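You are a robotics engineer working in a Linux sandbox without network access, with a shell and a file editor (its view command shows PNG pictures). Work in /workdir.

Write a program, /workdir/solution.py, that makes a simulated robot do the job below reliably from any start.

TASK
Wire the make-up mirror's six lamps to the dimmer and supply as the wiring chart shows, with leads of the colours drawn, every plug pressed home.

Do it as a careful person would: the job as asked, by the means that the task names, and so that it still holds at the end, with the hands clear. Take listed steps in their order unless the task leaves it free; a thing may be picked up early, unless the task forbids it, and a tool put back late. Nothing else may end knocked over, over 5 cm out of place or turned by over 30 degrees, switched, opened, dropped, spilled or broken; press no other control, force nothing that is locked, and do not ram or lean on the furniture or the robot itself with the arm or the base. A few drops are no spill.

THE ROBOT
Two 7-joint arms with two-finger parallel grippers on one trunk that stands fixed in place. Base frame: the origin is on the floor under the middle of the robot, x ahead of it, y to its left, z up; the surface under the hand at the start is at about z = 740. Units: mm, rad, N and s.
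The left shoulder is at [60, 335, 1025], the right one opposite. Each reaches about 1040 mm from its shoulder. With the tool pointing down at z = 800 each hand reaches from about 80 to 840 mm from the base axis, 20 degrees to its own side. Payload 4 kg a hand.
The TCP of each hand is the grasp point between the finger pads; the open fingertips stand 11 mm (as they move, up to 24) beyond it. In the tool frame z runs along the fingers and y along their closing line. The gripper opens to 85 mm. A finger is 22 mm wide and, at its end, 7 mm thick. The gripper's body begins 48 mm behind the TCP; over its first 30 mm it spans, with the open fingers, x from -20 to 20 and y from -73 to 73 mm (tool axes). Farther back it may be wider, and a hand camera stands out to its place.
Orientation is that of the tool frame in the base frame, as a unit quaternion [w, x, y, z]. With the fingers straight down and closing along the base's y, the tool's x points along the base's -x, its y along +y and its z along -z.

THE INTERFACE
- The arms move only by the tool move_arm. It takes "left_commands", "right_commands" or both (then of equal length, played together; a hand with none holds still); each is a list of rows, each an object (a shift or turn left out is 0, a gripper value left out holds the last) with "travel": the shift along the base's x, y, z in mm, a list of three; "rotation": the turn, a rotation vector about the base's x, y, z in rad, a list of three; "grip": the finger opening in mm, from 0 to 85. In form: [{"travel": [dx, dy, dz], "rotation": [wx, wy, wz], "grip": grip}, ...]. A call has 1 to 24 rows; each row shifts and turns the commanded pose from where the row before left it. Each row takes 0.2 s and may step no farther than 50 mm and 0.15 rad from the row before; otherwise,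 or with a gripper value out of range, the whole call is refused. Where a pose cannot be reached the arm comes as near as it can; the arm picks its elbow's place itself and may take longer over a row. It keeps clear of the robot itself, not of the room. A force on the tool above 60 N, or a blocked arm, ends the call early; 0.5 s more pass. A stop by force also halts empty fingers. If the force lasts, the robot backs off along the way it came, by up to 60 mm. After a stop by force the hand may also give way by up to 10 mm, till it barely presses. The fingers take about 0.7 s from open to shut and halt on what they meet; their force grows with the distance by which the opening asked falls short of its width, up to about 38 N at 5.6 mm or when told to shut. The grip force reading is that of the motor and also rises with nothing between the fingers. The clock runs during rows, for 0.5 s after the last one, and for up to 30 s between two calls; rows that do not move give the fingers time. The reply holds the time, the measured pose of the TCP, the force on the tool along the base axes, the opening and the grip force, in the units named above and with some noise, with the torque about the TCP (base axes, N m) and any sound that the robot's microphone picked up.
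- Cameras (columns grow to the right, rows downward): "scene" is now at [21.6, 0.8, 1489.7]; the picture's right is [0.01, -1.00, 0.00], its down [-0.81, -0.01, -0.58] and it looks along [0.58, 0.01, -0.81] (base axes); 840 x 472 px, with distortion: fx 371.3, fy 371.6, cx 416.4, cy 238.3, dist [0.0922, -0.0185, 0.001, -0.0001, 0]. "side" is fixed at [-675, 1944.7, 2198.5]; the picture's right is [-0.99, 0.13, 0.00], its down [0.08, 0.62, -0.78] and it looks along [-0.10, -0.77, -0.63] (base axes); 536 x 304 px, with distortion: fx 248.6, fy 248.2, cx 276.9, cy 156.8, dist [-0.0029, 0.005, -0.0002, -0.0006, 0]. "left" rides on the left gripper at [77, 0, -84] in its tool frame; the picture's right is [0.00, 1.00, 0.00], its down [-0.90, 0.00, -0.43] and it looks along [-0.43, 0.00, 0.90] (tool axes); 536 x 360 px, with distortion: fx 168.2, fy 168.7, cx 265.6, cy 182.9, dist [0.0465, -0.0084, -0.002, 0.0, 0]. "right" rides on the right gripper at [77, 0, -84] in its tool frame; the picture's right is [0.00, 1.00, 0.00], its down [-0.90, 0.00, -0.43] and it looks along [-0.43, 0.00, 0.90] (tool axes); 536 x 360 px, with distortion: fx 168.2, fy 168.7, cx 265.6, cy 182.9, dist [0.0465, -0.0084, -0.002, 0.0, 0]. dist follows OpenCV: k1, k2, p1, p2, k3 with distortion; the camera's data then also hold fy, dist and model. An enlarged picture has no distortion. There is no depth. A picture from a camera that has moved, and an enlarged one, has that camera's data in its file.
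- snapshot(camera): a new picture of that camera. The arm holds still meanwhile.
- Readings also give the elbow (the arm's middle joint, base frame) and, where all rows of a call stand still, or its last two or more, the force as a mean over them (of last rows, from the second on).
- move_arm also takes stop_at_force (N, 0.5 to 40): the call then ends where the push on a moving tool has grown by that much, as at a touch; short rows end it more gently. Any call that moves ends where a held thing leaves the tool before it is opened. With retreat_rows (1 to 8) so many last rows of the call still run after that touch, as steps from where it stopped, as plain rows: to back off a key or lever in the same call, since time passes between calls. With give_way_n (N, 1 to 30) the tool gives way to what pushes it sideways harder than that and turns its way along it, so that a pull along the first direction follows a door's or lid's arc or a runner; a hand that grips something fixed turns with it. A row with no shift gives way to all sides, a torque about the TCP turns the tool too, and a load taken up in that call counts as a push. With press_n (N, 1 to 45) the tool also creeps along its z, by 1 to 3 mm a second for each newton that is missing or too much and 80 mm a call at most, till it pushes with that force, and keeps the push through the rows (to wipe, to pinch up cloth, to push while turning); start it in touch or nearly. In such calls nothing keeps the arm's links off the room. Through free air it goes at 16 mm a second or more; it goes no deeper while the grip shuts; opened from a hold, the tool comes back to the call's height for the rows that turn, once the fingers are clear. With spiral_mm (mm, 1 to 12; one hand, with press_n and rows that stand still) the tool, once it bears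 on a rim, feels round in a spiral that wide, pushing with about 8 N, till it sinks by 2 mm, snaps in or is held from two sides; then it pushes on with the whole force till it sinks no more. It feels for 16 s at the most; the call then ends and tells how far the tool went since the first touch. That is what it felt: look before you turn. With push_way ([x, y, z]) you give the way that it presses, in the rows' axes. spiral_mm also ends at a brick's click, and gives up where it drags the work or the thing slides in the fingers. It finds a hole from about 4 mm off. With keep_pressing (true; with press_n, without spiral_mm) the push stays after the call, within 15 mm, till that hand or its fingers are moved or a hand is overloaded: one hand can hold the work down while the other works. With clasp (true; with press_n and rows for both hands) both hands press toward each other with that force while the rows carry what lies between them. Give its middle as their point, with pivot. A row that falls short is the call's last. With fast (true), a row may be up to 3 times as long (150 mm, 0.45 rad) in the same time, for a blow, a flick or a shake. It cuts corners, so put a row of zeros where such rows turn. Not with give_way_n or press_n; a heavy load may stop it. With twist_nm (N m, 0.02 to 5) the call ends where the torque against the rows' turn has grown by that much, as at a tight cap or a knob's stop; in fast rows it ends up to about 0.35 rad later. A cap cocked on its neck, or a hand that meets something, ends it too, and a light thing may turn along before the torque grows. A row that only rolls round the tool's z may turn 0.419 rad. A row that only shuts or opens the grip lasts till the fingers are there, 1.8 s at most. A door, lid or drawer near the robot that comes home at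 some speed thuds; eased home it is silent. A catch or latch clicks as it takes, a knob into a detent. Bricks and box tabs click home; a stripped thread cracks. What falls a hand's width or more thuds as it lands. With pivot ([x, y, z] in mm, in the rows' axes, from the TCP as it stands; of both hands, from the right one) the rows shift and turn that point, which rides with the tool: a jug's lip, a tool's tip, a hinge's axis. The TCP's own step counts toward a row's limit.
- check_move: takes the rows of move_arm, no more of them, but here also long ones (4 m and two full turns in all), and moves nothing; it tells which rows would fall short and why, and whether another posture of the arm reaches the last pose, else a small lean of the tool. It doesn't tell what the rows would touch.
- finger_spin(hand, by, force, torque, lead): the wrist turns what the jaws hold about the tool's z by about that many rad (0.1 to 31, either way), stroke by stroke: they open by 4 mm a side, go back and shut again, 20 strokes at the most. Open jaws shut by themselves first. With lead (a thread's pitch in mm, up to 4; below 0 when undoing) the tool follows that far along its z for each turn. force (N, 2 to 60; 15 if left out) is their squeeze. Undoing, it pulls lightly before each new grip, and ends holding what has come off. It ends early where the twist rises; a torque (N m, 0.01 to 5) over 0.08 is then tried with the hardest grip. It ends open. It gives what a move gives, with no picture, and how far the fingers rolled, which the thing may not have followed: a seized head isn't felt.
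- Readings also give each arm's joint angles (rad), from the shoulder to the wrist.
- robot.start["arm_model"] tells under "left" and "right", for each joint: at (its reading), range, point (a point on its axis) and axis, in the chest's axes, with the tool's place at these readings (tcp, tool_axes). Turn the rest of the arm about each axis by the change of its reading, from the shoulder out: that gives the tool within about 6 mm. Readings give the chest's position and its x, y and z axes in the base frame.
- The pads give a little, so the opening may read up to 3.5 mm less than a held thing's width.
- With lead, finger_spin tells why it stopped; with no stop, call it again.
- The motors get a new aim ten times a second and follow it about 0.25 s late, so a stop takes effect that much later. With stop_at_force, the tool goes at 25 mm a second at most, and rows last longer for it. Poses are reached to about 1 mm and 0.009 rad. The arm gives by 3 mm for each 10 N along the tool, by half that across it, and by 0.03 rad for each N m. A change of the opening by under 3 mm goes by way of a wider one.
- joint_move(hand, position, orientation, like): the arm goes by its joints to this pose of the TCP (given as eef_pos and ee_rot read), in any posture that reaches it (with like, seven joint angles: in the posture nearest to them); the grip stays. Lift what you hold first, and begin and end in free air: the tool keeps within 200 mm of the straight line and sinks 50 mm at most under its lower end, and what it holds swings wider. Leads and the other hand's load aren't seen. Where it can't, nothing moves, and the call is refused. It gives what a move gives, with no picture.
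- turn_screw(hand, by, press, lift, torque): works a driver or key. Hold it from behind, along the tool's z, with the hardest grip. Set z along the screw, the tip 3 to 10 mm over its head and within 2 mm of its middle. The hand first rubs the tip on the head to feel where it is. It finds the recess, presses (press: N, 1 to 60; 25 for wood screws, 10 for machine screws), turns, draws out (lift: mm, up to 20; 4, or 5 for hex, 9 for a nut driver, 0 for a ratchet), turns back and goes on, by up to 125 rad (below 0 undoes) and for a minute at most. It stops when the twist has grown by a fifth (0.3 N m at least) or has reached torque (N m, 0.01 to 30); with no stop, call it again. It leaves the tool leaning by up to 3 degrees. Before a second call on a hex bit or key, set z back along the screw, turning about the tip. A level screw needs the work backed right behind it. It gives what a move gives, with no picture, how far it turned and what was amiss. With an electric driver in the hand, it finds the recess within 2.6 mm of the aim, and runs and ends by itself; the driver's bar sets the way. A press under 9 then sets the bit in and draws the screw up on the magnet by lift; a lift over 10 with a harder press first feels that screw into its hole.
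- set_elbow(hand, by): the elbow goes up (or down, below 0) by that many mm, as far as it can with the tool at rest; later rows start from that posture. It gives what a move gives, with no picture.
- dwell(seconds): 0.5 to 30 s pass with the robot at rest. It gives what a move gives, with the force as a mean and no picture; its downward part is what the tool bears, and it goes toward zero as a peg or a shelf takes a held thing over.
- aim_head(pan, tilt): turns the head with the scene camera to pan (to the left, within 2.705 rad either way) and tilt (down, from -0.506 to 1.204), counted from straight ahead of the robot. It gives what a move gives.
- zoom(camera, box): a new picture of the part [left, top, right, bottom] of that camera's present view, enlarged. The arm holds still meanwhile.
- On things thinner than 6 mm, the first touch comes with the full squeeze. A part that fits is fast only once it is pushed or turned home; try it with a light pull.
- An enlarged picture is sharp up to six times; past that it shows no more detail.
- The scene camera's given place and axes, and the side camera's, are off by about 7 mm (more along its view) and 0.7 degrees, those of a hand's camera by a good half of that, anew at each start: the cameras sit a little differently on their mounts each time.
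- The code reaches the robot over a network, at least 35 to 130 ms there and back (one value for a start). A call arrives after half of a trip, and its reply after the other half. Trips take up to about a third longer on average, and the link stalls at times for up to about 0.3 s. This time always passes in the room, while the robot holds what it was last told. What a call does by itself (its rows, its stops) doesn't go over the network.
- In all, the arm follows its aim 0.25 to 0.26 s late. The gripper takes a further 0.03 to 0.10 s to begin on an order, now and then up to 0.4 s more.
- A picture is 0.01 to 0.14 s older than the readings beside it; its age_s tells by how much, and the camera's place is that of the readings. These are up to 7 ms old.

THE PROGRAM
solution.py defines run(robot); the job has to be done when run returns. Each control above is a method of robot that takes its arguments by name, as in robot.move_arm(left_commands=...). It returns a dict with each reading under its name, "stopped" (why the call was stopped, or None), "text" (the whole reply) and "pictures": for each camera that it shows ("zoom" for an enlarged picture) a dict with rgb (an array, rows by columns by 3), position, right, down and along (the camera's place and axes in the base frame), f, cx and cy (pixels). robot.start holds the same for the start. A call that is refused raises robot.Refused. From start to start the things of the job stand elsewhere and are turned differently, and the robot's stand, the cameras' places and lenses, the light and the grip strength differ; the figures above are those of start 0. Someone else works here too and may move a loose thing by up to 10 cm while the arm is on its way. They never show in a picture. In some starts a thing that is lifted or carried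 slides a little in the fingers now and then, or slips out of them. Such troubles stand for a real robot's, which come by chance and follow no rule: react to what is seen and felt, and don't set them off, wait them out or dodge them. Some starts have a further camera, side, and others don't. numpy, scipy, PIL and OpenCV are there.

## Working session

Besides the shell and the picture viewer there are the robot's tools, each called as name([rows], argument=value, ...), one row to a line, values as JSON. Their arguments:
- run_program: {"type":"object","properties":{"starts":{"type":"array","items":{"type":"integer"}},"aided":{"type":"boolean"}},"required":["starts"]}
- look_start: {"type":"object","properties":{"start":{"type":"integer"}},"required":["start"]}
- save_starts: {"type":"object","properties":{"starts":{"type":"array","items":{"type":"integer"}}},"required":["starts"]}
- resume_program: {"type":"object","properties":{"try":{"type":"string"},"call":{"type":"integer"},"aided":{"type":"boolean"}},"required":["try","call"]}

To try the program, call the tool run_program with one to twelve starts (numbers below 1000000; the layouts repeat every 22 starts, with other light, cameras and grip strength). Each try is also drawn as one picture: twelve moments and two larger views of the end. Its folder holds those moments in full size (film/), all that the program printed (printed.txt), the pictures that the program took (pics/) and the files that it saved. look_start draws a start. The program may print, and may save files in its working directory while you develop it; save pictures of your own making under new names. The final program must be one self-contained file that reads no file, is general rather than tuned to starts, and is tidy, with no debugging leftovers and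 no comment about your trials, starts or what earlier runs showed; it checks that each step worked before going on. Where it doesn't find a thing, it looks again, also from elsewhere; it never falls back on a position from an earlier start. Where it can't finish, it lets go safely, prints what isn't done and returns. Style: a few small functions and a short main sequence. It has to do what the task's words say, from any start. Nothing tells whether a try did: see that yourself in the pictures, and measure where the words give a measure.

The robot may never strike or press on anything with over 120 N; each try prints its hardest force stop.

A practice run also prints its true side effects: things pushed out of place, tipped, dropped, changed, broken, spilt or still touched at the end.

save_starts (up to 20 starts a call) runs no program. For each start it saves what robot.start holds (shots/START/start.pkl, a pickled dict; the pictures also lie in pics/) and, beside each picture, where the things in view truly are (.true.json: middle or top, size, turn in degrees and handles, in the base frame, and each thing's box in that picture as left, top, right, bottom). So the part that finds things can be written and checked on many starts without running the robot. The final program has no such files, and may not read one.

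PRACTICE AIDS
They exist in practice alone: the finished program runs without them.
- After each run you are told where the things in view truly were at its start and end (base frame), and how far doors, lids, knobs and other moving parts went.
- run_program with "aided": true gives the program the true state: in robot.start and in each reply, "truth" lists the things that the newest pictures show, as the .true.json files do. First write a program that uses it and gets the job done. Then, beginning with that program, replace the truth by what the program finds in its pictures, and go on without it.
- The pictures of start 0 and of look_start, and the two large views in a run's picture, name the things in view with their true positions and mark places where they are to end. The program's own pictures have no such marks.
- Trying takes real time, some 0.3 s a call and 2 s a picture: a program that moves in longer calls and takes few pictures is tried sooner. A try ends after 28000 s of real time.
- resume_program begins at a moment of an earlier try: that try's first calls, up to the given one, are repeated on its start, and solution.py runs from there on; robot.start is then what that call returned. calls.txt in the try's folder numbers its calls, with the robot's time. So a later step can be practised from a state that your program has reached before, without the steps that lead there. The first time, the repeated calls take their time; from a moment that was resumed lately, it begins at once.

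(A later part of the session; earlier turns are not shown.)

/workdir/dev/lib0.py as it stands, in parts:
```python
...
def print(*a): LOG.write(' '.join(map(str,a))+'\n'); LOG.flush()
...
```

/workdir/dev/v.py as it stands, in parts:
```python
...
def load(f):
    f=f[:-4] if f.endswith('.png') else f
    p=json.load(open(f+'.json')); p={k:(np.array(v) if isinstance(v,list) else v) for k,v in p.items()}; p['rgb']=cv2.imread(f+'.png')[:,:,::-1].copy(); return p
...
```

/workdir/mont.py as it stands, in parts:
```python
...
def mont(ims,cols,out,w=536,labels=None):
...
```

```bash
cd /workdir && cat dev/lib0.py dev/u.py dev/t2.py dev/t3.py dev/t4.py dev/v.py dev/t5.py
```

```text
import numpy as np, cv2, pickle, time
from scipy.spatial.transform import Rotation as Rot
Z=np.array([0,0,1.])
def unit(v): v=np.asarray(v,float); return v/np.linalg.norm(v)
def q2R(q): return Rot.from_quat([q[1],q[2],q[3],q[0]]).as_matrix()
def camR(p): 
    M=np.array([p['right'],p['down'],p['along']],float); u,s,v=np.linalg.svd(M); return u@v
def proj(p,X):
    X=np.atleast_2d(X); c=(X-np.array(p['position']))@camR(p).T
    x,y=c[:,0]/c[:,2],c[:,1]/c[:,2]
    if 'dist' in p:
        k1,k2,p1,p2,k3=p['dist']; r2=x*x+y*y; g=1+k1*r2+k2*r2**2+k3*r2**3
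        x,y=x*g+2*p1*x*y+p2*(r2+2*x*x), y*g+p1*(r2+2*y*y)+2*p2*x*y
    return np.c_[p['f']*x+p['cx'],p.get('fy',p['f'])*y+p['cy']]
def ray(p,uv):
    uv=np.atleast_2d(np.array(uv,float))
    K=np.array([[p['f'],0,p['cx']],[0,p.get('fy',p['f']),p['cy']],[0,0,1]])
    n=cv2.undistortPoints(uv[:,None],K,np.array(p.get('dist',np.zeros(5)),float))[:,0]
    d=np.c_[n,np.ones(len(n))]@camR(p)
    return d/np.linalg.norm(d,axis=1)[:,None]
def onz(p,uv,z):
    d=ray(p,uv); o=np.array(p['position']); return o+d*((z-o[2])/d[:,2])[:,None]
def tri(obs):
    A=np.zeros((3,3)); b=np.zeros(3)
    for p,uv in obs:
        d=ray(p,uv)[0]; M=np.eye(3)-np.outer(d,d); A+=M; b+=M@np.array(p['position'])
    return np.linalg.solve(A,b)
LOG=open('log.txt','w')
def print(*a): LOG.write(' '.join(map(str,a))+'\n'); LOG.flush()
class Bot:
    def __init__(s,robot):
        s.r=robot; s.st=dict(robot.start); s.cams=dict(robot.start['pictures'])
        if 'left_eef_pos' not in s.st: s.upd(robot.dwell(seconds=0.5))
    def upd(s,r):
        s.st.update(r); return r
    def pose(s,h): return np.array(s.st[h+'_eef_pos']),q2R(s.st[h+'_ee_rot'])
    def rows(s,h,rows,**kw):
        for i in range(0,len(rows),24):
            r=s.upd(s.r.move_arm(**{h+'_commands':rows[i:i+24]},**kw))
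            if r['stopped']: print('STOP',r['stopped']); break
        return r
    def go(s,h,p=None,R=None,grip=None,step=40,rstep=0.13,still=0,**kw):
        p0,R0=s.pose(h); p=p0 if p is None else np.array(p,float); R=R0 if R is None else R
        w=Rot.from_matrix(R@R0.T).as_rotvec()
        n=max(1,int(np.ceil(max(np.linalg.norm(p-p0)/step,np.linalg.norm(w)/rstep))))
        row={'travel':((p-p0)/n).tolist(),'rotation':(w/n).tolist()}
        if grip is not None: row['grip']=float(grip)
        r=s.rows(h,[row]*n+[{'travel':[0,0,0]}]*still,**kw)
        p1,R1=s.pose(h)
        print(h,'go',np.round(p,1),'err',np.round(p1-p,1),np.round(Rot.from_matrix(R1@R.T).as_rotvec(),3),'F',r[h+'_contact_force'],'q',r[h+'_joint angles'],'t',r['time'])
        return r
    def grip(s,h,g):
        r=s.rows(h,[{'grip':float(g)}]); print('grip',r[h+'_grip_width'],r[h+'_grip_force'],r[h+'_contact_force']); return r
    def snap(s,c):
        r=s.r.snapshot(camera=c); s.truth=r.get('truth'); s.cams[c]=r['pictures'][c]; return s.cams[c]
    def zoom(s,c,box):
        r=s.r.zoom(camera=c,box=[int(round(b)) for b in box]); s.truth=r.get('truth'); return r['pictures']['zoom']
    def zoom_at(s,c,X,half):
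        if c not in s.cams: s.snap(c)
        p=dict(s.cams[c])
        if c in('left','right'):
            t,R=s.pose(c); p['position']=t+R@[77,0,-84]; p['right']=R@[0,1,0]; p['down']=R@[-.9025,0,-.4307]; p['along']=R@[-.4307,0,.9025]
        u,v=proj(p,X)[0]; H,W=p['rgb'].shape[:2]
        a=half*p['f']/((np.array(X)-p['position'])@p['along']); b=a*W/H
        return s.zoom(c,[max(0,u-b),max(0,v-a),min(W,u+b),min(H,v+a)])
def graspR(d,up,th):
    """plug axis d, side 'up' the hand comes from, tilt th"""
    d=unit(d); up=unit(up-(up@d)*d)
    z=np.sin(th)*d-np.cos(th)*up; x=np.cos(th)*d+np.sin(th)*up
    return np.c_[x,np.cross(z,x),z]
def show(tr,names=('plug','lead'),near=None):
    for t in tr or []:
        if near is not None and np.linalg.norm(np.array(t['centre'])-near)>200: continue
        print('   ',t['name'],t['centre'],t.get('yaw'),t.get('tilt'),t.get('corners',''))
def fk(model,q,chest=np.array([0,0,1024.8])):
    R=np.eye(3); t=np.zeros(3); pts=[]; ax=[]
    for a,p,q0,qi in zip(model['axis'],model['point'],model['at'],q):
        p=np.array(p); pts.append(R@p+t); ax.append(R@unit(a))
        r=Rot.from_rotvec(unit(a)*(qi-q0)).as_matrix()
        t=R@(p-r@p)+t; R=R@r
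    return np.array(pts)+chest,np.array(ax),R@model['tcp']+t+chest,R@np.array(model['tool_axes']).T
import sys,json,glob; sys.path[:0]=['/workdir','/workdir/dev']
from lib0 import *
from builtins import print
from mont import mont
np.set_printoptions(precision=2,suppress=True,linewidth=160)
def load(f):
    f=f[:-4] if f.endswith('.png') else f
    p=json.load(open(f+'.json')); p={k:(np.array(v) if isinstance(v,list) else v) for k,v in p.items()}; p['rgb']=cv2.imread(f+'.png')[:,:,::-1].copy(); return p
from u import *
from scipy.optimize import least_squares
S0=np.array([[x,-78.8+y,774.5] for x in (499,699) for y in (165,85,40,-40,-85,-165)]+[[499,176,774.5],[599,176,774.5],[659,176,774.5]],float)
def patch(p,X,half,res):
    g=np.arange(-half,half+res/2,res); a,b=np.meshgrid(g,g,indexing='ij')
    uv=proj(p,np.c_[a.ravel()+X[0],b.ravel()+X[1],np.full(a.size,X[2])]).reshape(len(g),len(g),2).astype(np.float32)
    return cv2.remap(p['rgb'].astype(np.float32).mean(2),uv[...,0],uv[...,1],cv2.INTER_CUBIC,borderMode=cv2.BORDER_REPLICATE),g
def sock(p,X,rad):
    res=.2; I,g=patch(p,X,rad+6,res); I=np.log(np.maximum(I,0)+15)
    k=np.arange(-30,31)*res; r=np.hypot(*np.meshgrid(k,k))
    T=(np.clip((r-2.8)/.5,0,1)+0.5*np.exp(-((r-3.6)/.4)**2)).astype(np.float32); M=((r<5.6)&(r>1.5)).astype(np.float32)
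    C=cv2.matchTemplate(I,T,cv2.TM_CCOEFF_NORMED,mask=M); C[~np.isfinite(C)]=0
    i,j=np.unravel_index(C[1:-1,1:-1].argmax(),C[1:-1,1:-1].shape); i+=1;j+=1
    sp=lambda a,b,c:.5*(a-c)/(a-2*b+c)
    Y=np.array([X[0]+g[i+30]+res*sp(*C[i-1:i+2,j]),X[1]+g[j+30]+res*sp(*C[i,j-1:j+2]),X[2]])
    return Y,C[i,j]
def fix(p,c):
    R=camR(p); q=dict(p); q['position']=p['position']+c[:3]@R; R2=Rot.from_rotvec(c[3:6]*.01).as_matrix().T@R
    q['right'],q['down'],q['along']=R2
    if len(c)>6: q['f']=p['f']*(1+c[6]*.01)
    return q
if __name__=='__main__':
  for D in sys.argv[1:]:
    fs=sorted(glob.glob(f'/workdir/runs/{D}/pics/*zoom.png')); P=[load(f) for f in fs]
    P=P[:2]+P[2:9]+P[12:19]; cam=[0]*2+[1]*7+[2]*7
    S=S0.copy(); 
    for nc in (6,6,6,7):
        C=np.zeros((3,nc)) if 'C' not in dir() or S is None else np.c_[C,np.zeros((3,1))][:,:nc]
        first=np.all(S==S0)
        if first: C[:]=0
        obs=[];pat=[]
        for k,p in enumerate(P):
            q=fix(p,C[cam[k]]); H,W=p['rgb'].shape[:2]
            for i,X in enumerate(S):
                u,v=proj(q,X)[0]; d=X-q['position']
                if not(15<u<W-15 and 15<v<H-15) or -d[2]/np.linalg.norm(d)<.5: continue
                Y,s=sock(q,X,(22 if k<2 else 10) if first else 3)
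                if s>.8: obs.append((k,i,proj(q,Y)[0],np.linalg.norm(d)/p['f'])); pat.append(patch(q,Y,6,.15)[0])
        def f(x):
            S=x[:45].reshape(-1,3); C=x[45:].reshape(3,-1); Q=[fix(p,C[c]) for p,c in zip(P,cam)]
            return np.r_[np.concatenate([(proj(Q[k],S[i])[0]-uv)*w for k,i,uv,w in obs]),(S-S0).ravel()*.002,(C*([.01]*3+[.05]*3+[.05])[:nc]).ravel()]
        r=least_squares(f,np.r_[S.ravel(),C.ravel()],loss='soft_l1',f_scale=.2)
        S=r.x[:45].reshape(-1,3); C=r.x[45:].reshape(3,-1); e=r.fun[:2*len(obs)].reshape(-1,2)
        print(len(obs),'rms',np.sqrt((e**2).mean()),'max',abs(e).max())
        if nc==7 or not first: print(C)
    print(S.T)
    mont([np.clip(a*1.5,0,255).astype(np.uint8) for a in pat],16,'/workdir/v/a.png',80)
from t2 import *
M=np.array([[x,y,0] for x in (-100,100) for y in (165,85,40,-40,-85,-165)]+[[-100,255,0],[0,255,0],[60,255,0]],float)
def SS(m): return M@Rot.from_rotvec([0,0,m[3]*.01]).as_matrix().T+m[:3]
for D in sys.argv[1:]:
    fs=sorted(glob.glob(f'/workdir/runs/{D}/pics/*zoom.png')); P=[load(f) for f in fs]
    P=P[:2]+P[2:9]+P[12:19]; cam=[0]*2+[1]*7+[2]*7
    m=np.array([599,-79,774.5,0]); C=np.zeros((3,6))
    for it in range(3):
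        obs=[]
        for k,p in enumerate(P):
            q=fix(p,C[cam[k]]); H,W=p['rgb'].shape[:2]
            for i,X in enumerate(SS(m)):
                u,v=proj(q,X)[0]; d=X-q['position']
                if not(15<u<W-15 and 15<v<H-15) or -d[2]/np.linalg.norm(d)<.5: continue
                Y,s=sock(q,X,(22 if k<2 else 10) if it==0 else 4)
                if s>.8: obs.append((k,i,proj(q,Y)[0],np.linalg.norm(d)/p['f']))
        def f(x):
            S=SS(x[:4]); C=x[4:].reshape(3,-1); Q=[fix(p,C[c]) for p,c in zip(P,cam)]
            return np.r_[np.concatenate([(proj(Q[k],S[i])[0]-uv)*w for k,i,uv,w in obs]),(C*([.01]*3+[.05]*3)).ravel()]
        r=least_squares(f,np.r_[m,C.ravel()],loss='cauchy',f_scale=.1)
        m=r.x[:4]; C=r.x[4:].reshape(3,-1); e=r.fun[:2*len(obs)].reshape(-1,2)
    print(m);print(C)
    for k in range(len(P)):
        ek=e[[o[0]==k for o in obs]]
        print(k,P[k]['age_s'],ek.ravel())
from u import *
def plan(p,z,x0,x1,y0,y1,res):
    xs=np.arange(x0,x1,res); ys=np.arange(y0,y1,res); a,b=np.meshgrid(xs,ys,indexing='ij')
    uv=proj(p,np.c_[a.ravel(),b.ravel(),np.full(a.size,z)]).reshape(len(xs),len(ys),2).astype(np.float32)
    return cv2.remap(p['rgb'],uv[...,0],uv[...,1],cv2.INTER_LINEAR),xs,ys
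BUL=np.array([[x,y] for x in(-100,100) for y in(-125,0,125)])
def mirror(p):
    I,xs,ys=plan(p,795,250,1000,-600,600,3.); g=np.log(I.min(2)+20.).astype(np.float32)
    D=np.clip(cv2.GaussianBlur(g,(0,0),3)-cv2.GaussianBlur(g,(0,0),8),-1,.45)
    best=(-9,)
    for yaw in np.radians(np.arange(-45,46,1.)):
        c,s=np.cos(yaw),np.sin(yaw); o=np.round(BUL@np.array([[c,s],[-s,c]])/3).astype(int)
        S=sum(np.roll(D,(-a,-b),(0,1)) for a,b in o)/6
        i,j=np.unravel_index(S.argmax(),S.shape)
        if S[i,j]>best[0]: best=(S[i,j],xs[i],ys[j],yaw)
    return best
if __name__=='__main__':
  ims=[];L=[]
  for k in range(22):
    st=pickle.load(open(f'/workdir/shots/{k}/start.pkl','rb')); p=st['pictures']['scene']
    s,x,y,yaw=mirror(p); R=Rot.from_rotvec([0,0,yaw]).as_matrix()
    T={}
    for f in glob.glob(f'/workdir/shots/{k}/pics/*.true.json'):
        for t in json.load(open(f))['things']: T[tuple(t['centre'])]=t
    pl=np.array([c for c,t in T.items() if 'plug' in t['name']]); loc=(pl-[x,y,0])@R
    print(k,'%.2f'%s,x,y,'%.0f'%np.degrees(yaw),'plug x',loc[:,0].min().round(),loc[:,0].max().round(),'y',loc[:,1].min().round(),loc[:,1].max().round(),'reach',max(np.hypot(c[0]-60,abs(c[1])-335) for c in pl).round(),st['head pan, tilt'],st['right_eef_pos'],st['right_elbow'],st['left_joint angles'][6],st['right_joint angles'][6])
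    L.append((x,y,yaw,pl))
    a,b=np.meshgrid(np.arange(500,-500,-4.),np.arange(700,-700,-4.),indexing='ij')
    uv=proj(p,np.c_[a.ravel(),b.ravel(),np.full(a.size,740)]@R.T+[x,y,0]).reshape(*a.shape,2).astype(np.float32)
    I=cv2.remap(p['rgb'],uv[...,0],uv[...,1],cv2.INTER_LINEAR)[:,:,::-1].copy(); I[::4,300]=(0,255,0); I[225,::4]=(0,255,0); ims.append(I)
  pickle.dump(L,open('layouts.pkl','wb'))
  mont(ims,6,'/workdir/v/a.png',280,range(22))
import sys,json,glob,pickle,time,os; sys.path[:0]=['/workdir','/workdir/dev']
from mont import mont
for _f in sorted(glob.glob('/workdir/src/[a-y]_*.py')): exec(compile(open(_f).read(),_f,'exec'))
np.set_printoptions(precision=2,suppress=True,linewidth=170)
def load(f):
    f=f[:-4] if f.endswith('.png') else f
    p=json.load(open(f+'.json')); p={k:(np.array(v) if isinstance(v,list) else v) for k,v in p.items()}; p['rgb']=cv2.imread(f+'.png')[:,:,::-1].copy(); return p
def draw(view,plugs,half=32,size=360,at=None):
    c=middle(plugs[0]) if at is None else at; s=view.scale(c); k=size/(2*half*s); o=view.project(c)-half*s
    I=cv2.warpAffine(view.rgb[:,:,::-1],np.array([[k,0,-k*o[0]],[0,k,-k*o[1]]]),(size,size),flags=cv2.INTER_CUBIC)
    for plug,col in zip(plugs,[(0,255,0),(0,0,255),(255,0,0)]*20):
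        for u in (view.project(outline(plug,view.origin)[0])-o)*k: cv2.circle(I,tuple(np.rint(u*8).astype(int)),8,col,-1,cv2.LINE_AA,3)
    return I
from v import *
k=np.array([1,1,1,.01,.01,.01])
C=np.array([[3.28,-8.08,-5.56,-0.34,1.65,-0.45],[2.31,2.63,1.66,-0.19,0.3,0.82],[-2.87,3.87,-0.51,0,-0.23,-0.08]])*k
ims=[];V=[]
for f,c in (('005_start0/pics/005_zoom',1),('005_start0/pics/008_zoom',1),('004_start0/pics/003_zoom',1),('004_start0/pics/008_zoom',0),('003_start0/pics/004_zoom',0),('003_start0/pics/008_zoom',1)):
    v=View(load('/workdir/runs/'+f),C[c]); t=time.time()
    s,p=match_plug(v,np.array([390,-275,745.5]),[heading(a) for a in np.radians(np.arange(0,360,8))],15); t1=time.time()
    p=plug_about(v.at_height(middle(p),745.5),p.axis)
    p2,q=fit_plug([v],p,lying=True); t2=time.time(); p3,q3=fit_plug([v],p2)
    print('%.2f'%s,middle(p2),p2.axis,'%.2f'%q,middle(p3),p3.axis,'%.2f'%q3,'%.2f %.2f'%(t1-t,t2-t1)); ims.append(draw(v,[p2],25,500)); V.append(v)
    if c==1 and len(V)<3: print(edge_gaps(v,p3,1.)[0])
p,q=fit_plug(V,p2); print(middle(p),p.axis,q)
mont(ims,3,'/workdir/v/a.png',500)
```

```bash
cd /workdir && cat solution.py; cat shots/0/pics/*scene*.true.json | head -80; cat mont.py
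```

```text
import numpy as np, cv2, pickle, time
from scipy.spatial.transform import Rotation as Rot
Z=np.array([0,0,1.])
def unit(v): v=np.asarray(v,float); return v/np.linalg.norm(v)
def q2R(q): return Rot.from_quat([q[1],q[2],q[3],q[0]]).as_matrix()
def camR(p): 
    M=np.array([p['right'],p['down'],p['along']],float); u,s,v=np.linalg.svd(M); return u@v
def proj(p,X):
    X=np.atleast_2d(X); c=(X-np.array(p['position']))@camR(p).T
    x,y=c[:,0]/c[:,2],c[:,1]/c[:,2]
    if 'dist' in p:
        k1,k2,p1,p2,k3=p['dist']; r2=x*x+y*y; g=1+k1*r2+k2*r2**2+k3*r2**3
        x,y=x*g+2*p1*x*y+p2*(r2+2*x*x), y*g+p1*(r2+2*y*y)+2*p2*x*y
    return np.c_[p['f']*x+p['cx'],p.get('fy',p['f'])*y+p['cy']]
def ray(p,uv):
    uv=np.atleast_2d(np.array(uv,float))
    K=np.array([[p['f'],0,p['cx']],[0,p.get('fy',p['f']),p['cy']],[0,0,1]])
    n=cv2.undistortPoints(uv[:,None],K,np.array(p.get('dist',np.zeros(5)),float))[:,0]
    d=np.c_[n,np.ones(len(n))]@camR(p)
    return d/np.linalg.norm(d,axis=1)[:,None]
def onz(p,uv,z):
    d=ray(p,uv); o=np.array(p['position']); return o+d*((z-o[2])/d[:,2])[:,None]
def tri(obs):
    A=np.zeros((3,3)); b=np.zeros(3)
    for p,uv in obs:
        d=ray(p,uv)[0]; M=np.eye(3)-np.outer(d,d); A+=M; b+=M@np.array(p['position'])
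    return np.linalg.solve(A,b)
LOG=open('log.txt','w')
def print(*a): LOG.write(' '.join(map(str,a))+'\n'); LOG.flush()
class Bot:
    def __init__(s,robot):
        s.r=robot; s.st=dict(robot.start); s.cams=dict(robot.start['pictures'])
        if 'left_eef_pos' not in s.st: s.upd(robot.dwell(seconds=0.5))
    def upd(s,r):
        s.st.update(r); return r
    def pose(s,h): return np.array(s.st[h+'_eef_pos']),q2R(s.st[h+'_ee_rot'])
    def rows(s,h,rows,**kw):
        for i in range(0,len(rows),24):
            r=s.upd(s.r.move_arm(**{h+'_commands':rows[i:i+24]},**kw))
            if r['stopped']: print('STOP',r['stopped']); break
        return r
    def go(s,h,p=None,R=None,grip=None,step=40,rstep=0.13,still=0,**kw):
        p0,R0=s.pose(h); p=p0 if p is None else np.array(p,float); R=R0 if R is None else R
        w=Rot.from_matrix(R@R0.T).as_rotvec()
        n=max(1,int(np.ceil(max(np.linalg.norm(p-p0)/step,np.linalg.norm(w)/rstep))))
        row={'travel':((p-p0)/n).tolist(),'rotation':(w/n).tolist()}
        if grip is not None: row['grip']=float(grip)
        r=s.rows(h,[row]*n+[{'travel':[0,0,0]}]*still,**kw)
        p1,R1=s.pose(h)
        print(h,'go',np.round(p,1),'err',np.round(p1-p,1),np.round(Rot.from_matrix(R1@R.T).as_rotvec(),3),'F',r[h+'_contact_force'],'q',r[h+'_joint angles'],'t',r['time'])
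        return r
    def grip(s,h,g):
        r=s.rows(h,[{'grip':float(g)}]); print('grip',r[h+'_grip_width'],r[h+'_grip_force'],r[h+'_contact_force']); return r
    def snap(s,c):
        r=s.r.snapshot(camera=c); s.truth=r.get('truth'); s.cams[c]=r['pictures'][c]; return s.cams[c]
    def zoom(s,c,box):
        r=s.r.zoom(camera=c,box=[int(round(b)) for b in box]); s.truth=r.get('truth'); return r['pictures']['zoom']
    def zoom_at(s,c,X,half):
        if c not in s.cams: s.snap(c)
        p=dict(s.cams[c])
        if c in('left','right'):
            t,R=s.pose(c); p['position']=t+R@[77,0,-84]; p['right']=R@[0,1,0]; p['down']=R@[-.9025,0,-.4307]; p['along']=R@[-.4307,0,.9025]
        u,v=proj(p,X)[0]; H,W=p['rgb'].shape[:2]
        a=half*p['f']/((np.array(X)-p['position'])@p['along']); b=a*W/H
        return s.zoom(c,[max(0,u-b),max(0,v-a),min(W,u+b),min(H,v+a)])
def graspR(d,up,th):
    """plug axis d, side 'up' the hand comes from, tilt th"""
    d=unit(d); up=unit(up-(up@d)*d)
    z=np.sin(th)*d-np.cos(th)*up; x=np.cos(th)*d+np.sin(th)*up
    return np.c_[x,np.cross(z,x),z]
def show(tr,names=('plug','lead'),near=None):
    for t in tr or []:
        if near is not None and np.linalg.norm(np.array(t['centre'])-near)>200: continue
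        print('   ',t['name'],t['centre'],t.get('yaw'),t.get('tilt'),t.get('corners',''))
def fk(model,q,chest=np.array([0,0,1024.8])):
    R=np.eye(3); t=np.zeros(3); pts=[]; ax=[]
    for a,p,q0,qi in zip(model['axis'],model['point'],model['at'],q):
        p=np.array(p); pts.append(R@p+t); ax.append(R@unit(a))
        r=Rot.from_rotvec(unit(a)*(qi-q0)).as_matrix()
        t=R@(p-r@p)+t; R=R@r
    return np.array(pts)+chest,np.array(ax),R@model['tcp']+t+chest,R@np.array(model['tool_axes']).T
def near(B,X):
    return [(t['centre'],t['tilt']) for t in B.st['truth'] if 'plug' in t['name'] and np.linalg.norm(np.array(t['centre'])-X)<50]
def run(robot):
    B=Bot(robot); h='right'; th=np.radians(45)
    S=np.array([499.2,-163.8,774.3]); off=np.array([19.9,0,-30.1])
    def rep(r): print(r['time'],np.round(B.pose(h)[0]+off-S,1),r[h+'_contact_force'],r[h+'_grip_width'],near(B,S),[l for l in r['text'].split('\n') if not l.startswith(('left_','right_','time','chest','head')) and 'allow' not in l])
    st=[{'travel':[0,0,0]}]
    B.snap('left')
    rep(B.grip(h,18)); rep(B.rows(h,[{'travel':[3,0,8]}]+st*2)); rep(B.grip(h,0))
    off=S+[0,0,-5.5]-B.pose(h)[0]; print(off)
    for i in range(22):
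        r=B.rows(h,[{'travel':[0,0,-1]}]+st*3); rep(r)
        if r[h+'_contact_force'][2]>30: break
    B.zoom_at('left',S,30); B.zoom_at(h,S,25)
    for i in range(20):
        r=B.rows(h,[{'travel':[0,0,2]}]+st*3); rep(r)
        if (B.pose(h)[0]+off-S)[2]>2: break
    for d in ([1.5,0],[0,1.5],[-2.5,0],[0,-2.5],[4,0],[-3,3]):
        print('offset',d)
        B.go(h,S-off+[d[0],d[1],3],still=2)
        rep(B.rows(h,st*4,press_n=25,spiral_mm=6,push_way=[0,0,-1]))
        B.zoom_at(h,S,25)
        rep(B.rows(h,[{'travel':[0,0,2]}]*12))
{"time_s": 0.0, "things": [{"name": "red link lead", "centre": [781.0, 303.0, 743.0], "corners": [[748.0, 256.0, 745.0], [792.0, 247.0, 745.0], [805.0, 336.0, 742.0], [771.0, 342.0, 742.0]], "top_z": 745.0, "box": [288, 167, 319, 183]}, {"name": "red barrel plug", "centre": [744.0, 236.0, 745.0], "size": [11.0, 11.0, 42.0], "yaw": -17.0, "tilt": 90, "foot_top_z": [740.0, 751.0], "box": [319, 181, 326, 186]}, {"name": "red barrel plug", "centre": [787.0, 227.0, 745.0], "size": [11.0, 11.0, 42.0], "yaw": 176.0, "tilt": 90, "foot_top_z": [740.0, 751.0]}, {"name": "blue link lead", "centre": [613.0, 367.0, 742.0], "corners": [[581.0, 298.0, 745.0], [625.0, 292.0, 745.0], [637.0, 422.0, 742.0], [606.0, 426.0, 742.0]], "top_z": 745.0, "box": [240, 211, 297, 231]}, {"name": "blue barrel plug", "centre": [578.0, 278.0, 745.0], "size": [11.0, 11.0, 42.0], "yaw": -8.0, "tilt": 90, "foot_top_z": [740.0, 751.0], "box": [291, 229, 308, 234]}, {"name": "blue barrel plug", "centre": [622.0, 272.0, 745.0], "size": [11.0, 11.0, 42.0], "yaw": 171.0, "tilt": 90, "foot_top_z": [740.0, 751.0], "box": [297, 216, 314, 221]}, {"name": "white link lead", "centre": [412.0, 252.0, 743.0], "corners": [[370.0, 220.0, 745.0], [409.0, 200.0, 745.0], [442.0, 274.0, 742.0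], [414.0, 288.0, 742.0]], "top_z": 745.0, "box": [280, 279, 321, 310]}, {"name": "white barrel plug", "centre": [361.0, 203.0, 745.0], "size": [11.0, 11.0, 42.0], "yaw": -33.0, "tilt": 90, "foot_top_z": [740.0, 751.0], "box": [307, 308, 324, 319]}, {"name": "white barrel plug", "centre": [399.0, 182.0, 745.0], "size": [11.0, 11.0, 42.0], "yaw": 157.0, "tilt": 90, "foot_top_z": [740.0, 751.0], "box": [320, 292, 336, 302]}, {"name": "white link lead", "centre": [421.0, -347.0, 743.0], "corners": [[396.0, -300.0, 745.0], [407.0, -380.0, 742.0], [438.0, -379.0, 742.0], [440.0, -298.0, 745.0]], "top_z": 745.0, "box": [542, 283, 583, 303]}, {"name": "white barrel plug", "centre": [395.0, -280.0, 745.0], "size": [11.0, 11.0, 42.0], "yaw": 7.0, "tilt": 90, "foot_top_z": [740.0, 751.0], "box": [527, 298, 547, 304]}, {"name": "white barrel plug", "centre": [439.0, -278.0, 745.0], "size": [11.0, 11.0, 42.0], "yaw": 178.0, "tilt": 90, "foot_top_z": [740.0, 751.0], "box": [522, 281, 542, 286]}, {"name": "white link lead", "centre": [564.0, -404.0, 743.0], "corners": [[525.0, -368.0, 745.0], [562.0, -440.0, 742.0], [591.0, -428.0, 742.0], [566.0, -351.0, 745.0]], "top_z": 745.0, "box": [554, 230, 590, 253]}, {"name": "white barrel plug", "centre": [518.0, -350.0, 745.0], "size": [11.0, 11.0, 42.0], "yaw": 27.0, "tilt": 90, "foot_top_z": [740.0, 751.0], "box": [549, 252, 565, 259]}, {"name": "white barrel plug", "centre": [558.0, -333.0, 745.0], "size": [11.0, 11.0, 42.0], "yaw": -162.0, "tilt": 90, "foot_top_z": [740.0, 751.0], "box": [538, 238, 554, 245]}, {"name": "white link lead", "centre": [657.0, -440.0, 743.0], "corners": [[629.0, -395.0, 745.0], [645.0, -474.0, 742.0], [676.0, -471.0, 742.0], [673.0, -390.0, 745.0]], "top_z": 745.0, "box": [560, 204, 596, 220]}]}import sys,cv2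,numpy as np
def mont(ims,cols,out,w=536,labels=None):
    ims=[cv2.resize(i,(w,int(i.shape[0]*w/i.shape[1])),interpolation=cv2.INTER_AREA if w<i.shape[1] else cv2.INTER_CUBIC) for i in ims]
    h=max(i.shape[0] for i in ims)
    rows=(len(ims)+cols-1)//cols
    M=np.zeros((rows*h,cols*w,3),np.uint8)
    for k,i in enumerate(ims):
        r,c=divmod(k,cols)
        if i.ndim==2: i=np.dstack([i]*3)
        M[r*h:r*h+i.shape[0],c*w:c*w+i.shape[1]]=i
        if labels is not None: cv2.putText(M,str(labels[k]),(c*w+4,r*h+14),0,0.45,(0,255,255),1)
    cv2.imwrite(out,M)
if __name__=='__main__':
    out=sys.argv[1]; cols=int(sys.argv[2]); w=int(sys.argv[3])
    fs=sys.argv[4:]
    mont([cv2.imread(f) for f in fs],cols,out,w,[f.split('/')[-1][:-4] for f in fs])
```

View /workdir/start0/pics/000_scene.png

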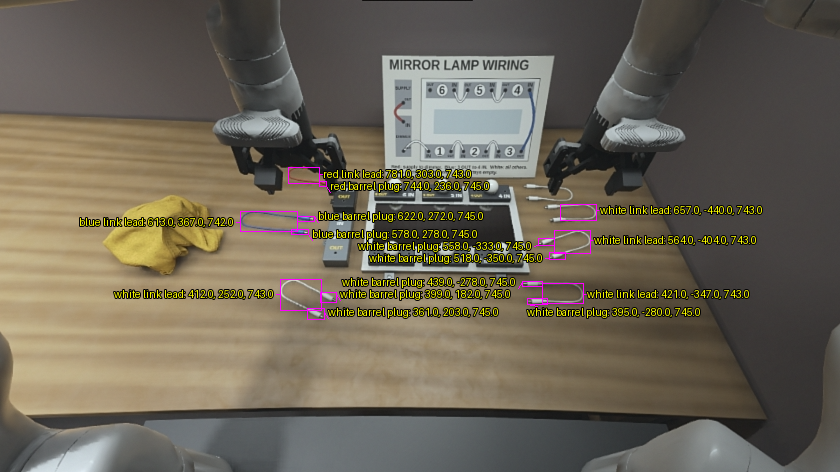

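```bash
cd /workdir && ls runs/*/pics/*.png | sed 's/runs\///' | awk -F/ '{a[$1]=a[$1]" "$3} END{for(k in a) print k": "a[k]}' | sed 's/.png//g' | sort; cat dev/e4.py | tail -40; python3 - <<'E'
import pickle
st=pickle.load(open('/workdir/shots/0/start.pkl','rb'))
print([k for k in st]); print(st['arm_model']['right']); print({k:v for k,v in st['pictures']['right'].items() if k!='rgb'})
E
```

```text
003_start0:  000_left 000_right 000_scene 000_side 001_zoom 002_zoom 003_zoom 004_zoom 006_right 007_left 008_zoom 009_zoom 010_zoom
004_start0:  000_left 000_right 000_scene 000_side 002_right 003_zoom 007_zoom 008_zoom 010_zoom 011_zoom 014_zoom 016_zoom 017_zoom 020_scene 021_left 022_right 023_zoom 024_zoom 025_zoom
005_start0:  000_left 000_right 000_scene 000_side 004_right 005_zoom 008_zoom 009_zoom 011_zoom 012_zoom 015_zoom 017_zoom 018_zoom 021_scene 022_left 023_right 024_zoom 025_zoom 026_zoom
006_start0:  016_zoom 020_scene 039_scene 051_scene
007_start0:  000_left 000_right 000_scene 000_side 005_scene 006_zoom 007_zoom 009_zoom 012_zoom 014_zoom 017_zoom 019_zoom 022_zoom 024_zoom 025_zoom 028_zoom 030_zoom 034_zoom 036_zoom 038_zoom 041_zoom 043_zoom 046_zoom 048_zoom 049_zoom 052_zoom 054_zoom
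007_start22:  000_left 000_right 000_scene 000_side 005_scene 006_zoom 007_zoom 009_zoom 012_zoom 014_zoom 017_zoom 019_zoom 022_zoom 024_zoom 025_zoom 027_zoom 030_zoom 034_zoom 036_zoom 038_zoom 041_zoom 043_zoom 046_zoom 048_zoom 049_zoom 051_zoom 054_zoom
008_start22:  000_left 000_right 000_scene 000_side 005_scene 006_zoom 007_zoom 009_zoom 012_zoom 014_zoom 017_zoom 019_zoom 022_zoom 024_zoom 025_zoom 027_zoom 030_zoom 034_zoom 036_zoom 039_zoom 041_zoom 044_zoom 046_zoom 049_zoom 050_zoom 052_zoom 054_zoom 092_right
009_start0:  027_left 028_zoom 029_right 030_zoom 057_zoom 058_zoom 077_zoom 078_zoom 079_right
010_start0:  048_left 077_zoom 078_right 079_zoom 100_zoom 105_zoom 110_zoom 115_zoom 120_zoom 125_zoom
def near(B,X):
    return [(t['centre'],t['tilt']) for t in B.st['truth'] if 'plug' in t['name'] and np.linalg.norm(np.array(t['centre'])-X)<150]
def run(robot):
    B=Bot(robot); h='right'; th=np.radians(45)
    R=graspR(-Z,np.array([-1,0,0.]),th)
    S=np.array([499.2,-163.8,774.3]); off=np.array([19.9,0,-30.1])
    B.go('left',[470,-30,860],graspR(-Z,np.array([-.3,1,0.]),th))
    B.go(h,S-off+[0,0,20],R,step=20,still=2)
    B.go(h,S-off+[0,0,3],R,step=20,still=2)
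    B.snap('left'); B.zoom_at('left',S,30); B.zoom_at(h,S,25)
    def rep(r): print(r['time'],np.round(B.pose(h)[0]+off-S,1),r[h+'_contact_force'],r[h+'_wrist_torque'],r[h+'_grip_width'],near(B,S),[l for l in r['text'].split('\n') if not l.startswith(('left_','right_','time','chest','head')) and 'allow' not in l])
    for i in range(22):
        r=B.rows(h,[{'travel':[0,0,-1]}]+[{'travel':[0,0,0]}]*3); rep(r)
        if r[h+'_contact_force'][2]>25: break
    B.zoom_at('left',S,30); B.zoom_at(h,S,25)
    for i in range(20):
        r=B.rows(h,[{'travel':[0,0,1.5]}]+[{'travel':[0,0,0]}]*3); rep(r)
        if (B.pose(h)[0]+off-S)[2]>2: break
    B.zoom_at('left',S,30); B.zoom_at(h,S,25); B.snap(h)
['stopped', 'text', 'time', 'left_eef_pos', 'left_ee_rot', 'left_contact_force', 'left_wrist_torque', 'left_grip_width', 'left_grip_force', 'left_joint angles', 'left_elbow', 'right_eef_pos', 'right_ee_rot', 'right_contact_force', 'right_wrist_torque', 'right_grip_width', 'right_grip_force', 'right_joint angles', 'right_elbow', 'chest position', 'chest axes', 'head pan, tilt', 'pictures', 'arm_model']
{'at': [-0.73758, 0.65188, -1.47393, 1.57551, 0.64996, 1.50744, 2.38237], 'range': [[-3.05433, 3.05433], [-2.19911, 2.19911], [-3.05433, 3.05433], [0.03491, 2.53073], [-3.05433, 3.05433], [-2.04204, 2.04204], [-3.05433, 3.05433]], 'point': [[60.0, -330.0, -128.4], [56.4, -334.0, 0.0], [146.5, -424.5, 167.2], [237.7, -506.5, 338.3], [385.3, -359.5, 329.2], [461.9, -286.7, 322.6], [461.9, -286.5, 155.1]], 'axis': [[0.0, 0.0, 1.0], [0.6725, 0.7401, 0.0], [-0.4489, 0.408, -0.795], [-0.5205, 0.6038, 0.6038], [-0.7242, -0.6867, 0.0624], [-0.6881, 0.7256, -0.0003], [-0.0009, -0.0004, 1.0]], 'slides': [False, False, False, False, False, False, False], 'tcp': [462.0, -286.4, 13.1], 'tool_axes':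 [[-1.0, 0.0003, -0.0009], [0.0003, 1.0, 0.0004], [0.0009, 0.0004, -1.0]]}
{'position': array([ 386.6, -285.6, 1122.3]), 'right': array([-9.0e-04,  1.0e+00,  1.1e-03]), 'down': array([9.023e-01, 3.000e-04, 4.311e-01]), 'along': array([ 0.4311,  0.0014, -0.9023]), 'f': 168.2, 'cx': 265.6, 'cy': 182.9, 'fy': 168.7, 'dist': array([ 0.0465, -0.0084, -0.002 ,  0.    ,  0.    ]), 'model': 'radial', 'age_s': 0.025}
```

```bash
cd /workdir && python3 mont.py v/a.png 2 840 runs/007_start0/pics/005_scene.png runs/007_start0/pics/006_zoom.png runs/005_start0/pics/021_scene.png runs/005_start0/pics/024_zoom.png && python3 mont.py v/b.png 3 536 runs/009_start0/pics/027_left.png runs/009_start0/pics/028_zoom.png runs/009_start0/pics/029_right.png runs/009_start0/pics/030_zoom.png runs/010_start0/pics/077_zoom.png runs/010_start0/pics/079_zoom.png
```

```text
(no output)
```

View /workdir/v/a.png

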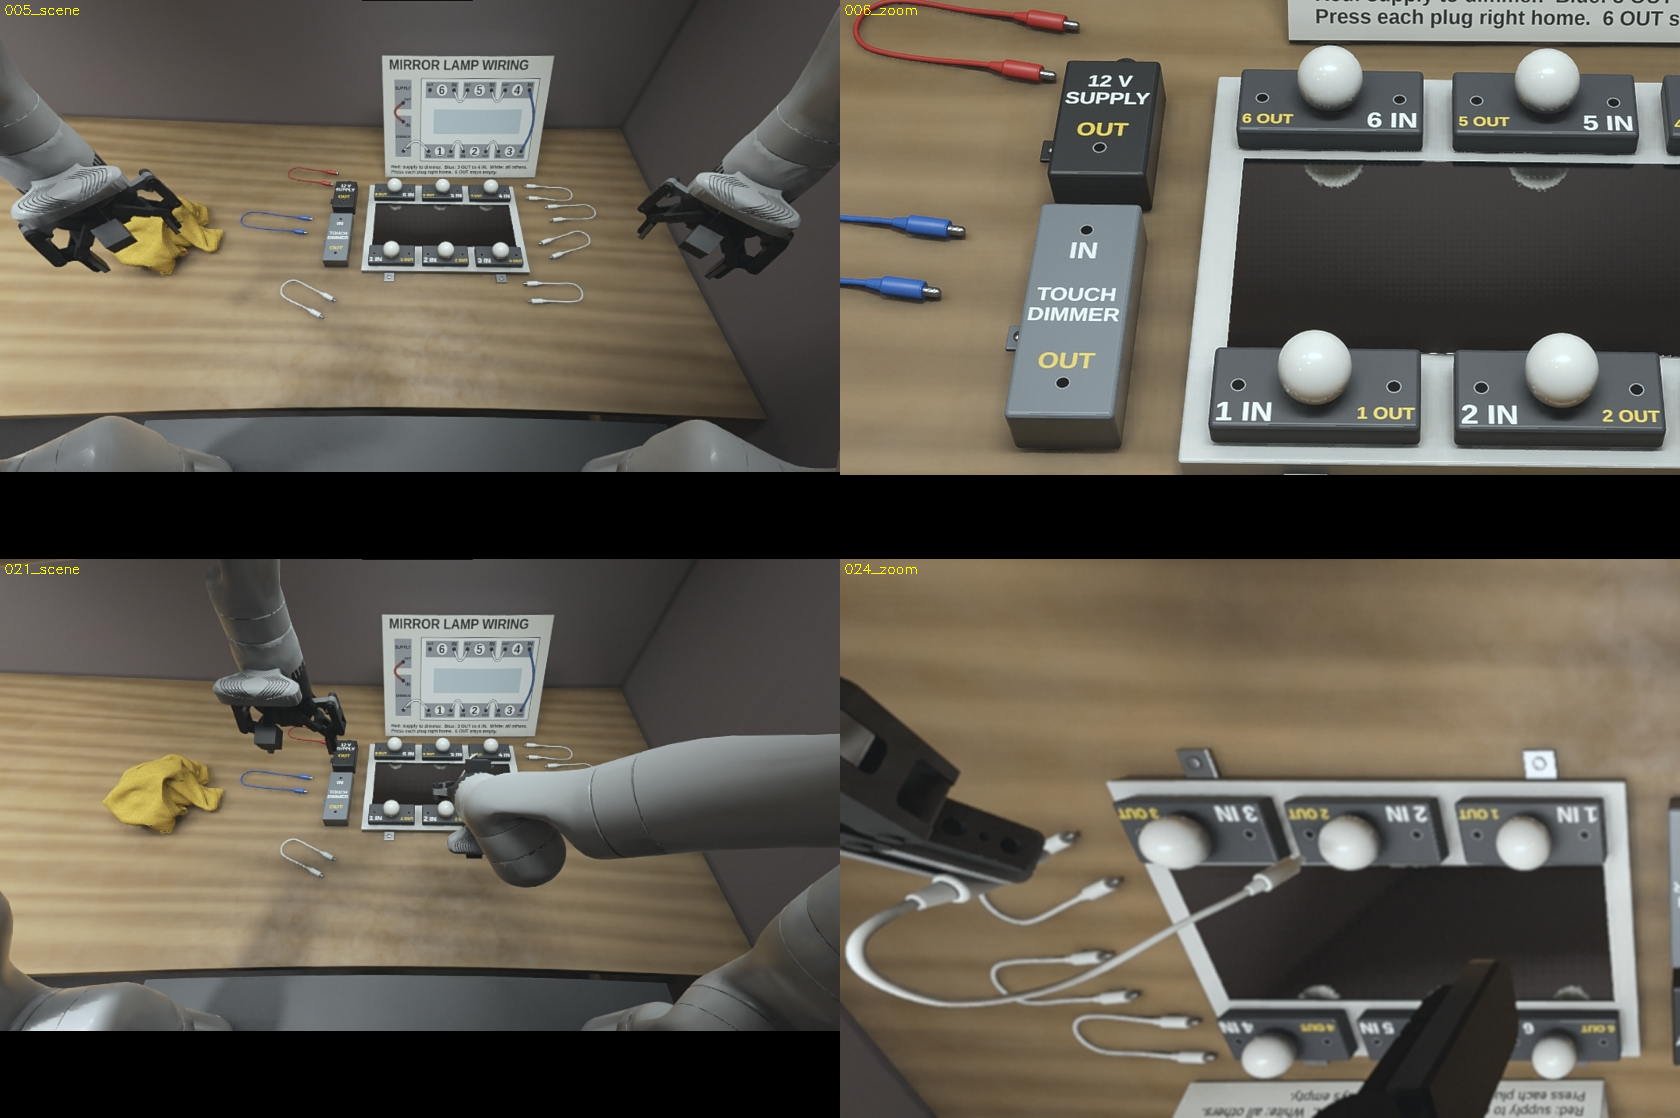

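View /workdir/v/b.png

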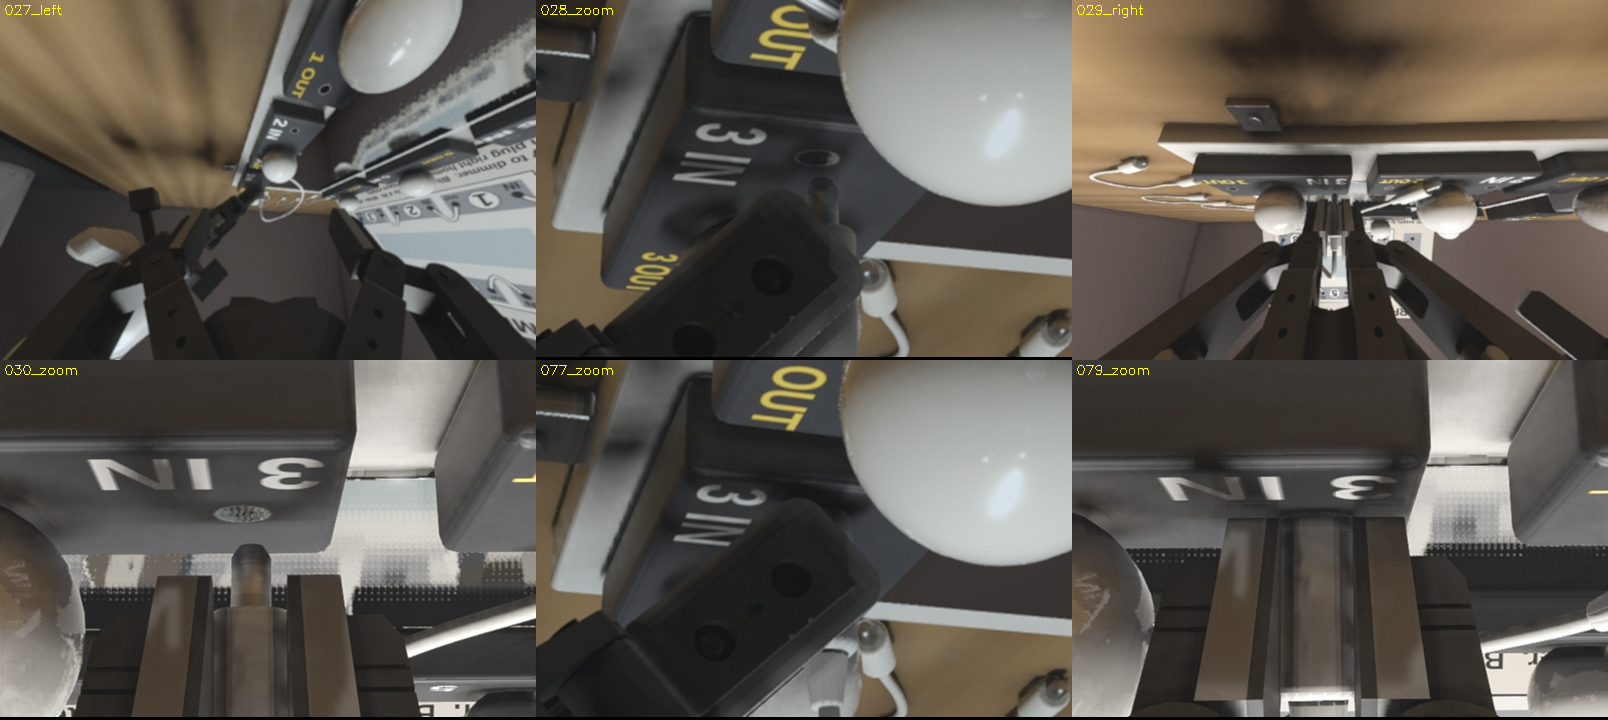

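```bash
cd /workdir && python3 - <<'E'
import pickle,numpy as np,cv2,sys
sys.path.insert(0,'.')
from mont import mont
ims=[]
for k in range(22):
    st=pickle.load(open(f'shots/{k}/start.pkl','rb'))
    print(k,st['left_eef_pos'],np.round(st['left_joint angles'],1),st['right_eef_pos'],np.round(st['right_joint angles'],1),st['right_elbow'][1],st['chest position'],st['head pan, tilt'])
    ims.append(st['pictures']['scene']['rgb'][:,:,::-1].copy())
mont(ims,5,'v/a.png',380,range(22))
L=pickle.load(open('dev/layouts.pkl','rb'))
print([(k,l[0],l[1],round(np.degrees(l[2]))) for k,l in enumerate([(int(a),int(b),c) for a,b,c,d in L])])
E
```

```text
0 [426.9, 171.1, 1069.0] [-0.1  0.3 -0.6  1.5  0.2  1.4  2.6] [462.2, -286.0, 1037.8] [-0.7  0.7 -1.5  1.6  0.6  1.5  2.4] -506.6 [-0.0, 0.2, 1024.8] [0.01, 0.946]
1 [411.8, 205.1, 1096.6] [-0.6  0.5 -1.4  1.5  0.5  1.6  2.3] [482.6, -250.1, 1042.9] [-0.6  0.6 -1.3  1.5  0.6  1.5  2.4] -456.4 [0.1, -0.1, 1024.7] [0.03, 0.929]
2 [423.3, 179.3, 1081.1] [-0.1  0.2 -0.6  1.5  0.1  1.4  2.6] [419.2, -188.9, 1108.4] [-0.4  0.3 -1.1  1.4  0.3  1.5  2.5] -391.5 [-0.2, 0.1, 1024.8] [-0.002, 0.923]
3 [446.9, 309.4, 1065.4] [ 0.9  0.3  1.1  1.6 -0.2  1.4 -2.9] [447.7, -103.8, 1096.7] [ 0.3  0.4 -0.4  1.3  0.1  1.5  2.5] -297.2 [-0.0, 0.0, 1024.8] [0.204, 0.97]
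4 [436.6, 144.0, 1046.2] [-0.   0.3 -0.6  1.5  0.2  1.4  2.5] [546.1, -382.0, 1016.4] [ 0.4  0.6  0.9  1.4 -0.4  1.4 -2.7] -244.0 [0.1, -0.0, 1024.8] [-0.089, 0.908]
5 [511.9, 182.0, 1027.1] [-0.1  0.5 -0.7  1.4  0.3  1.4  2.6] [487.9, -239.3, 1055.8] [-0.5  0.5 -1.2  1.4  0.5  1.5  2.5] -434.9 [0.0, -0.1, 1024.7] [-0.038, 0.902]
6 [483.1, 248.6, 1061.9] [-0.4  0.4 -0.8  1.4  0.3  1.4  2.7] [505.4, -200.0, 1016.2] [-0.2  0.5 -0.8  1.4  0.4  1.3  2.5] -383.8 [-0.0, -0.0, 1024.8] [0.044, 0.953]
7 [493.4, 299.4, 1013.8] [-0.7  0.7 -1.4  1.5  0.7  1.5  2.4] [498.8, -215.8, 1013.5] [-0.3  0.5 -0.9  1.5  0.4  1.3  2.5] -403.7 [0.0, -0.0, 1024.8] [-0.009, 0.906]
8 [525.6, 341.5, 1015.3] [-0.7  0.8 -1.4  1.4  0.8  1.6  2.5] [441.5, -128.1, 1041.8] [ 0.   0.4 -0.6  1.5  0.2  1.4  2.4] -330.3 [0.1, -0.1, 1024.8] [0.133, 0.93]
9 [437.7, 141.1, 1113.9] [ 0.2  0.3 -0.4  1.3  0.1  1.6  2.6] [474.6, -265.2, 1035.5] [-0.6  0.6 -1.3  1.5  0.5  1.4  2.5] -465.1 [0.1, -0.1, 1024.8] [-0.019, 0.901]
10 [444.8, 312.3, 1084.3] [-0.8  0.7 -1.7  1.5  0.7  1.7  2.4] [441.1, -129.6, 1102.9] [ 0.1  0.3 -0.6  1.3  0.2  1.5  2.5] -323.3 [0.1, -0.1, 1024.9] [0.237, 1.002]
11 [392.2, 239.7, 1110.7] [ 2.3 -0.7  1.2  1.6  0.6  1.8  2.1] [447.4, -106.4, 1108.9] [ 0.2  0.4 -0.4  1.3  0.1  1.6  2.5] -301.4 [0.0, 0.1, 1025.0] [0.354, 0.969]
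12 [484.3, 246.4, 1049.3] [-0.3  0.4 -0.7  1.5  0.3  1.4  2.7] [515.1, -173.1, 1040.9] [-0.1  0.5 -0.8  1.3  0.4  1.4  2.5] -366.8 [0.1, -0.0, 1024.8] [0.136, 0.932]
13 [498.0, 217.7, 1006.8] [-0.2  0.4 -0.6  1.5  0.3  1.3  2.6] [480.4, -254.2, 1040.7] [-0.6  0.6 -1.3  1.5  0.6  1.5  2.4] -458.9 [0.0, 0.1, 1024.6] [0.061, 0.953]
14 [433.3, 153.9, 1062.6] [-0.1  0.3 -0.7  1.5  0.2  1.4  2.5] [478.1, -258.8, 1084.2] [-0.5  0.5 -1.2  1.4  0.4  1.5  2.6] -436.5 [0.2, -0.0, 1024.8] [-0.087, 0.929]
15 [459.6, 290.6, 1066.0] [-0.7  0.5 -1.2  1.5  0.4  1.5  2.6] [434.7, -149.4, 1083.9] [-0.1  0.3 -0.7  1.4  0.2  1.5  2.5] -345.0 [-0.1, -0.0, 1024.6] [0.178, 0.96]
16 [408.9, 210.6, 1093.5] [ 0.   0.2 -0.4  1.6  0.1  1.4  2.8] [433.0, -154.0, 1082.4] [-0.1  0.3 -0.7  1.4  0.2  1.5  2.5] -346.4 [0.0, 0.1, 1025.0] [0.134, 0.953]
17 [439.4, 136.0, 1087.8] [ 0.   0.3 -0.6  1.4  0.2  1.5  2.5] [482.7, -249.9, 1038.6] [-0.5  0.6 -1.2  1.5  0.5  1.5  2.4] -456.8 [-0.1, -0.0, 1024.8] [-0.023, 0.913]
18 [515.8, 171.0, 1036.7] [-0.1  0.5 -0.7  1.3  0.3  1.4  2.5] [420.8, -185.7, 1081.8] [-0.3  0.3 -0.9  1.5  0.2  1.4  2.5] -376.8 [0.0, 0.2, 1024.9] [0.026, 0.906]
19 [454.8, 298.2, 1047.6] [-0.8  0.7 -1.6  1.6  0.7  1.6  2.4] [438.4, -139.1, 1110.2] [ 0.1  0.3 -0.6  1.3  0.2  1.5  2.5] -328.6 [-0.0, -0.2, 1025.0] [0.143, 0.909]
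20 [501.3, 209.5, 1016.9] [-0.3  0.5 -0.9  1.5  0.4  1.4  2.5] [499.0, -215.4, 1034.4] [-0.3  0.5 -0.9  1.4  0.4  1.4  2.5] -402.0 [-0.0, -0.1, 1024.9] [0.023, 0.951]
21 [471.0, 271.0, 1066.9] [-0.6  0.5 -1.3  1.5  0.5  1.5  2.5] [510.8, -185.1, 1036.8] [-0.2  0.5 -0.8  1.4  0.4  1.4  2.5] -374.0 [0.0, -0.0, 1024.8] [0.07, 0.939]
[(0, 592, -57, -1), (1, 598, -45, 1), (2, 652, -27, 1), (3, 607, 27, -1), (4, 658, -123, 1), (5, 625, -33, 1), (6, 619, -18, 0), (7, 583, 27, 1), (8, 655, 72, 0), (9, 625, -123, 0), (10, 616, 69, 0), (11, 592, 12, 0), (12, 670, 21, 0), (13, 607, -24, 0), (14, 625, -90, 0), (15, 604, 72, 0), (16, 586, 27, 1), (17, 649, -36, 0), (18, 640, -78, -1), (19, 673, 72, 0), (20, 622, -27, 0), (21, 586, 18, -1)]
```

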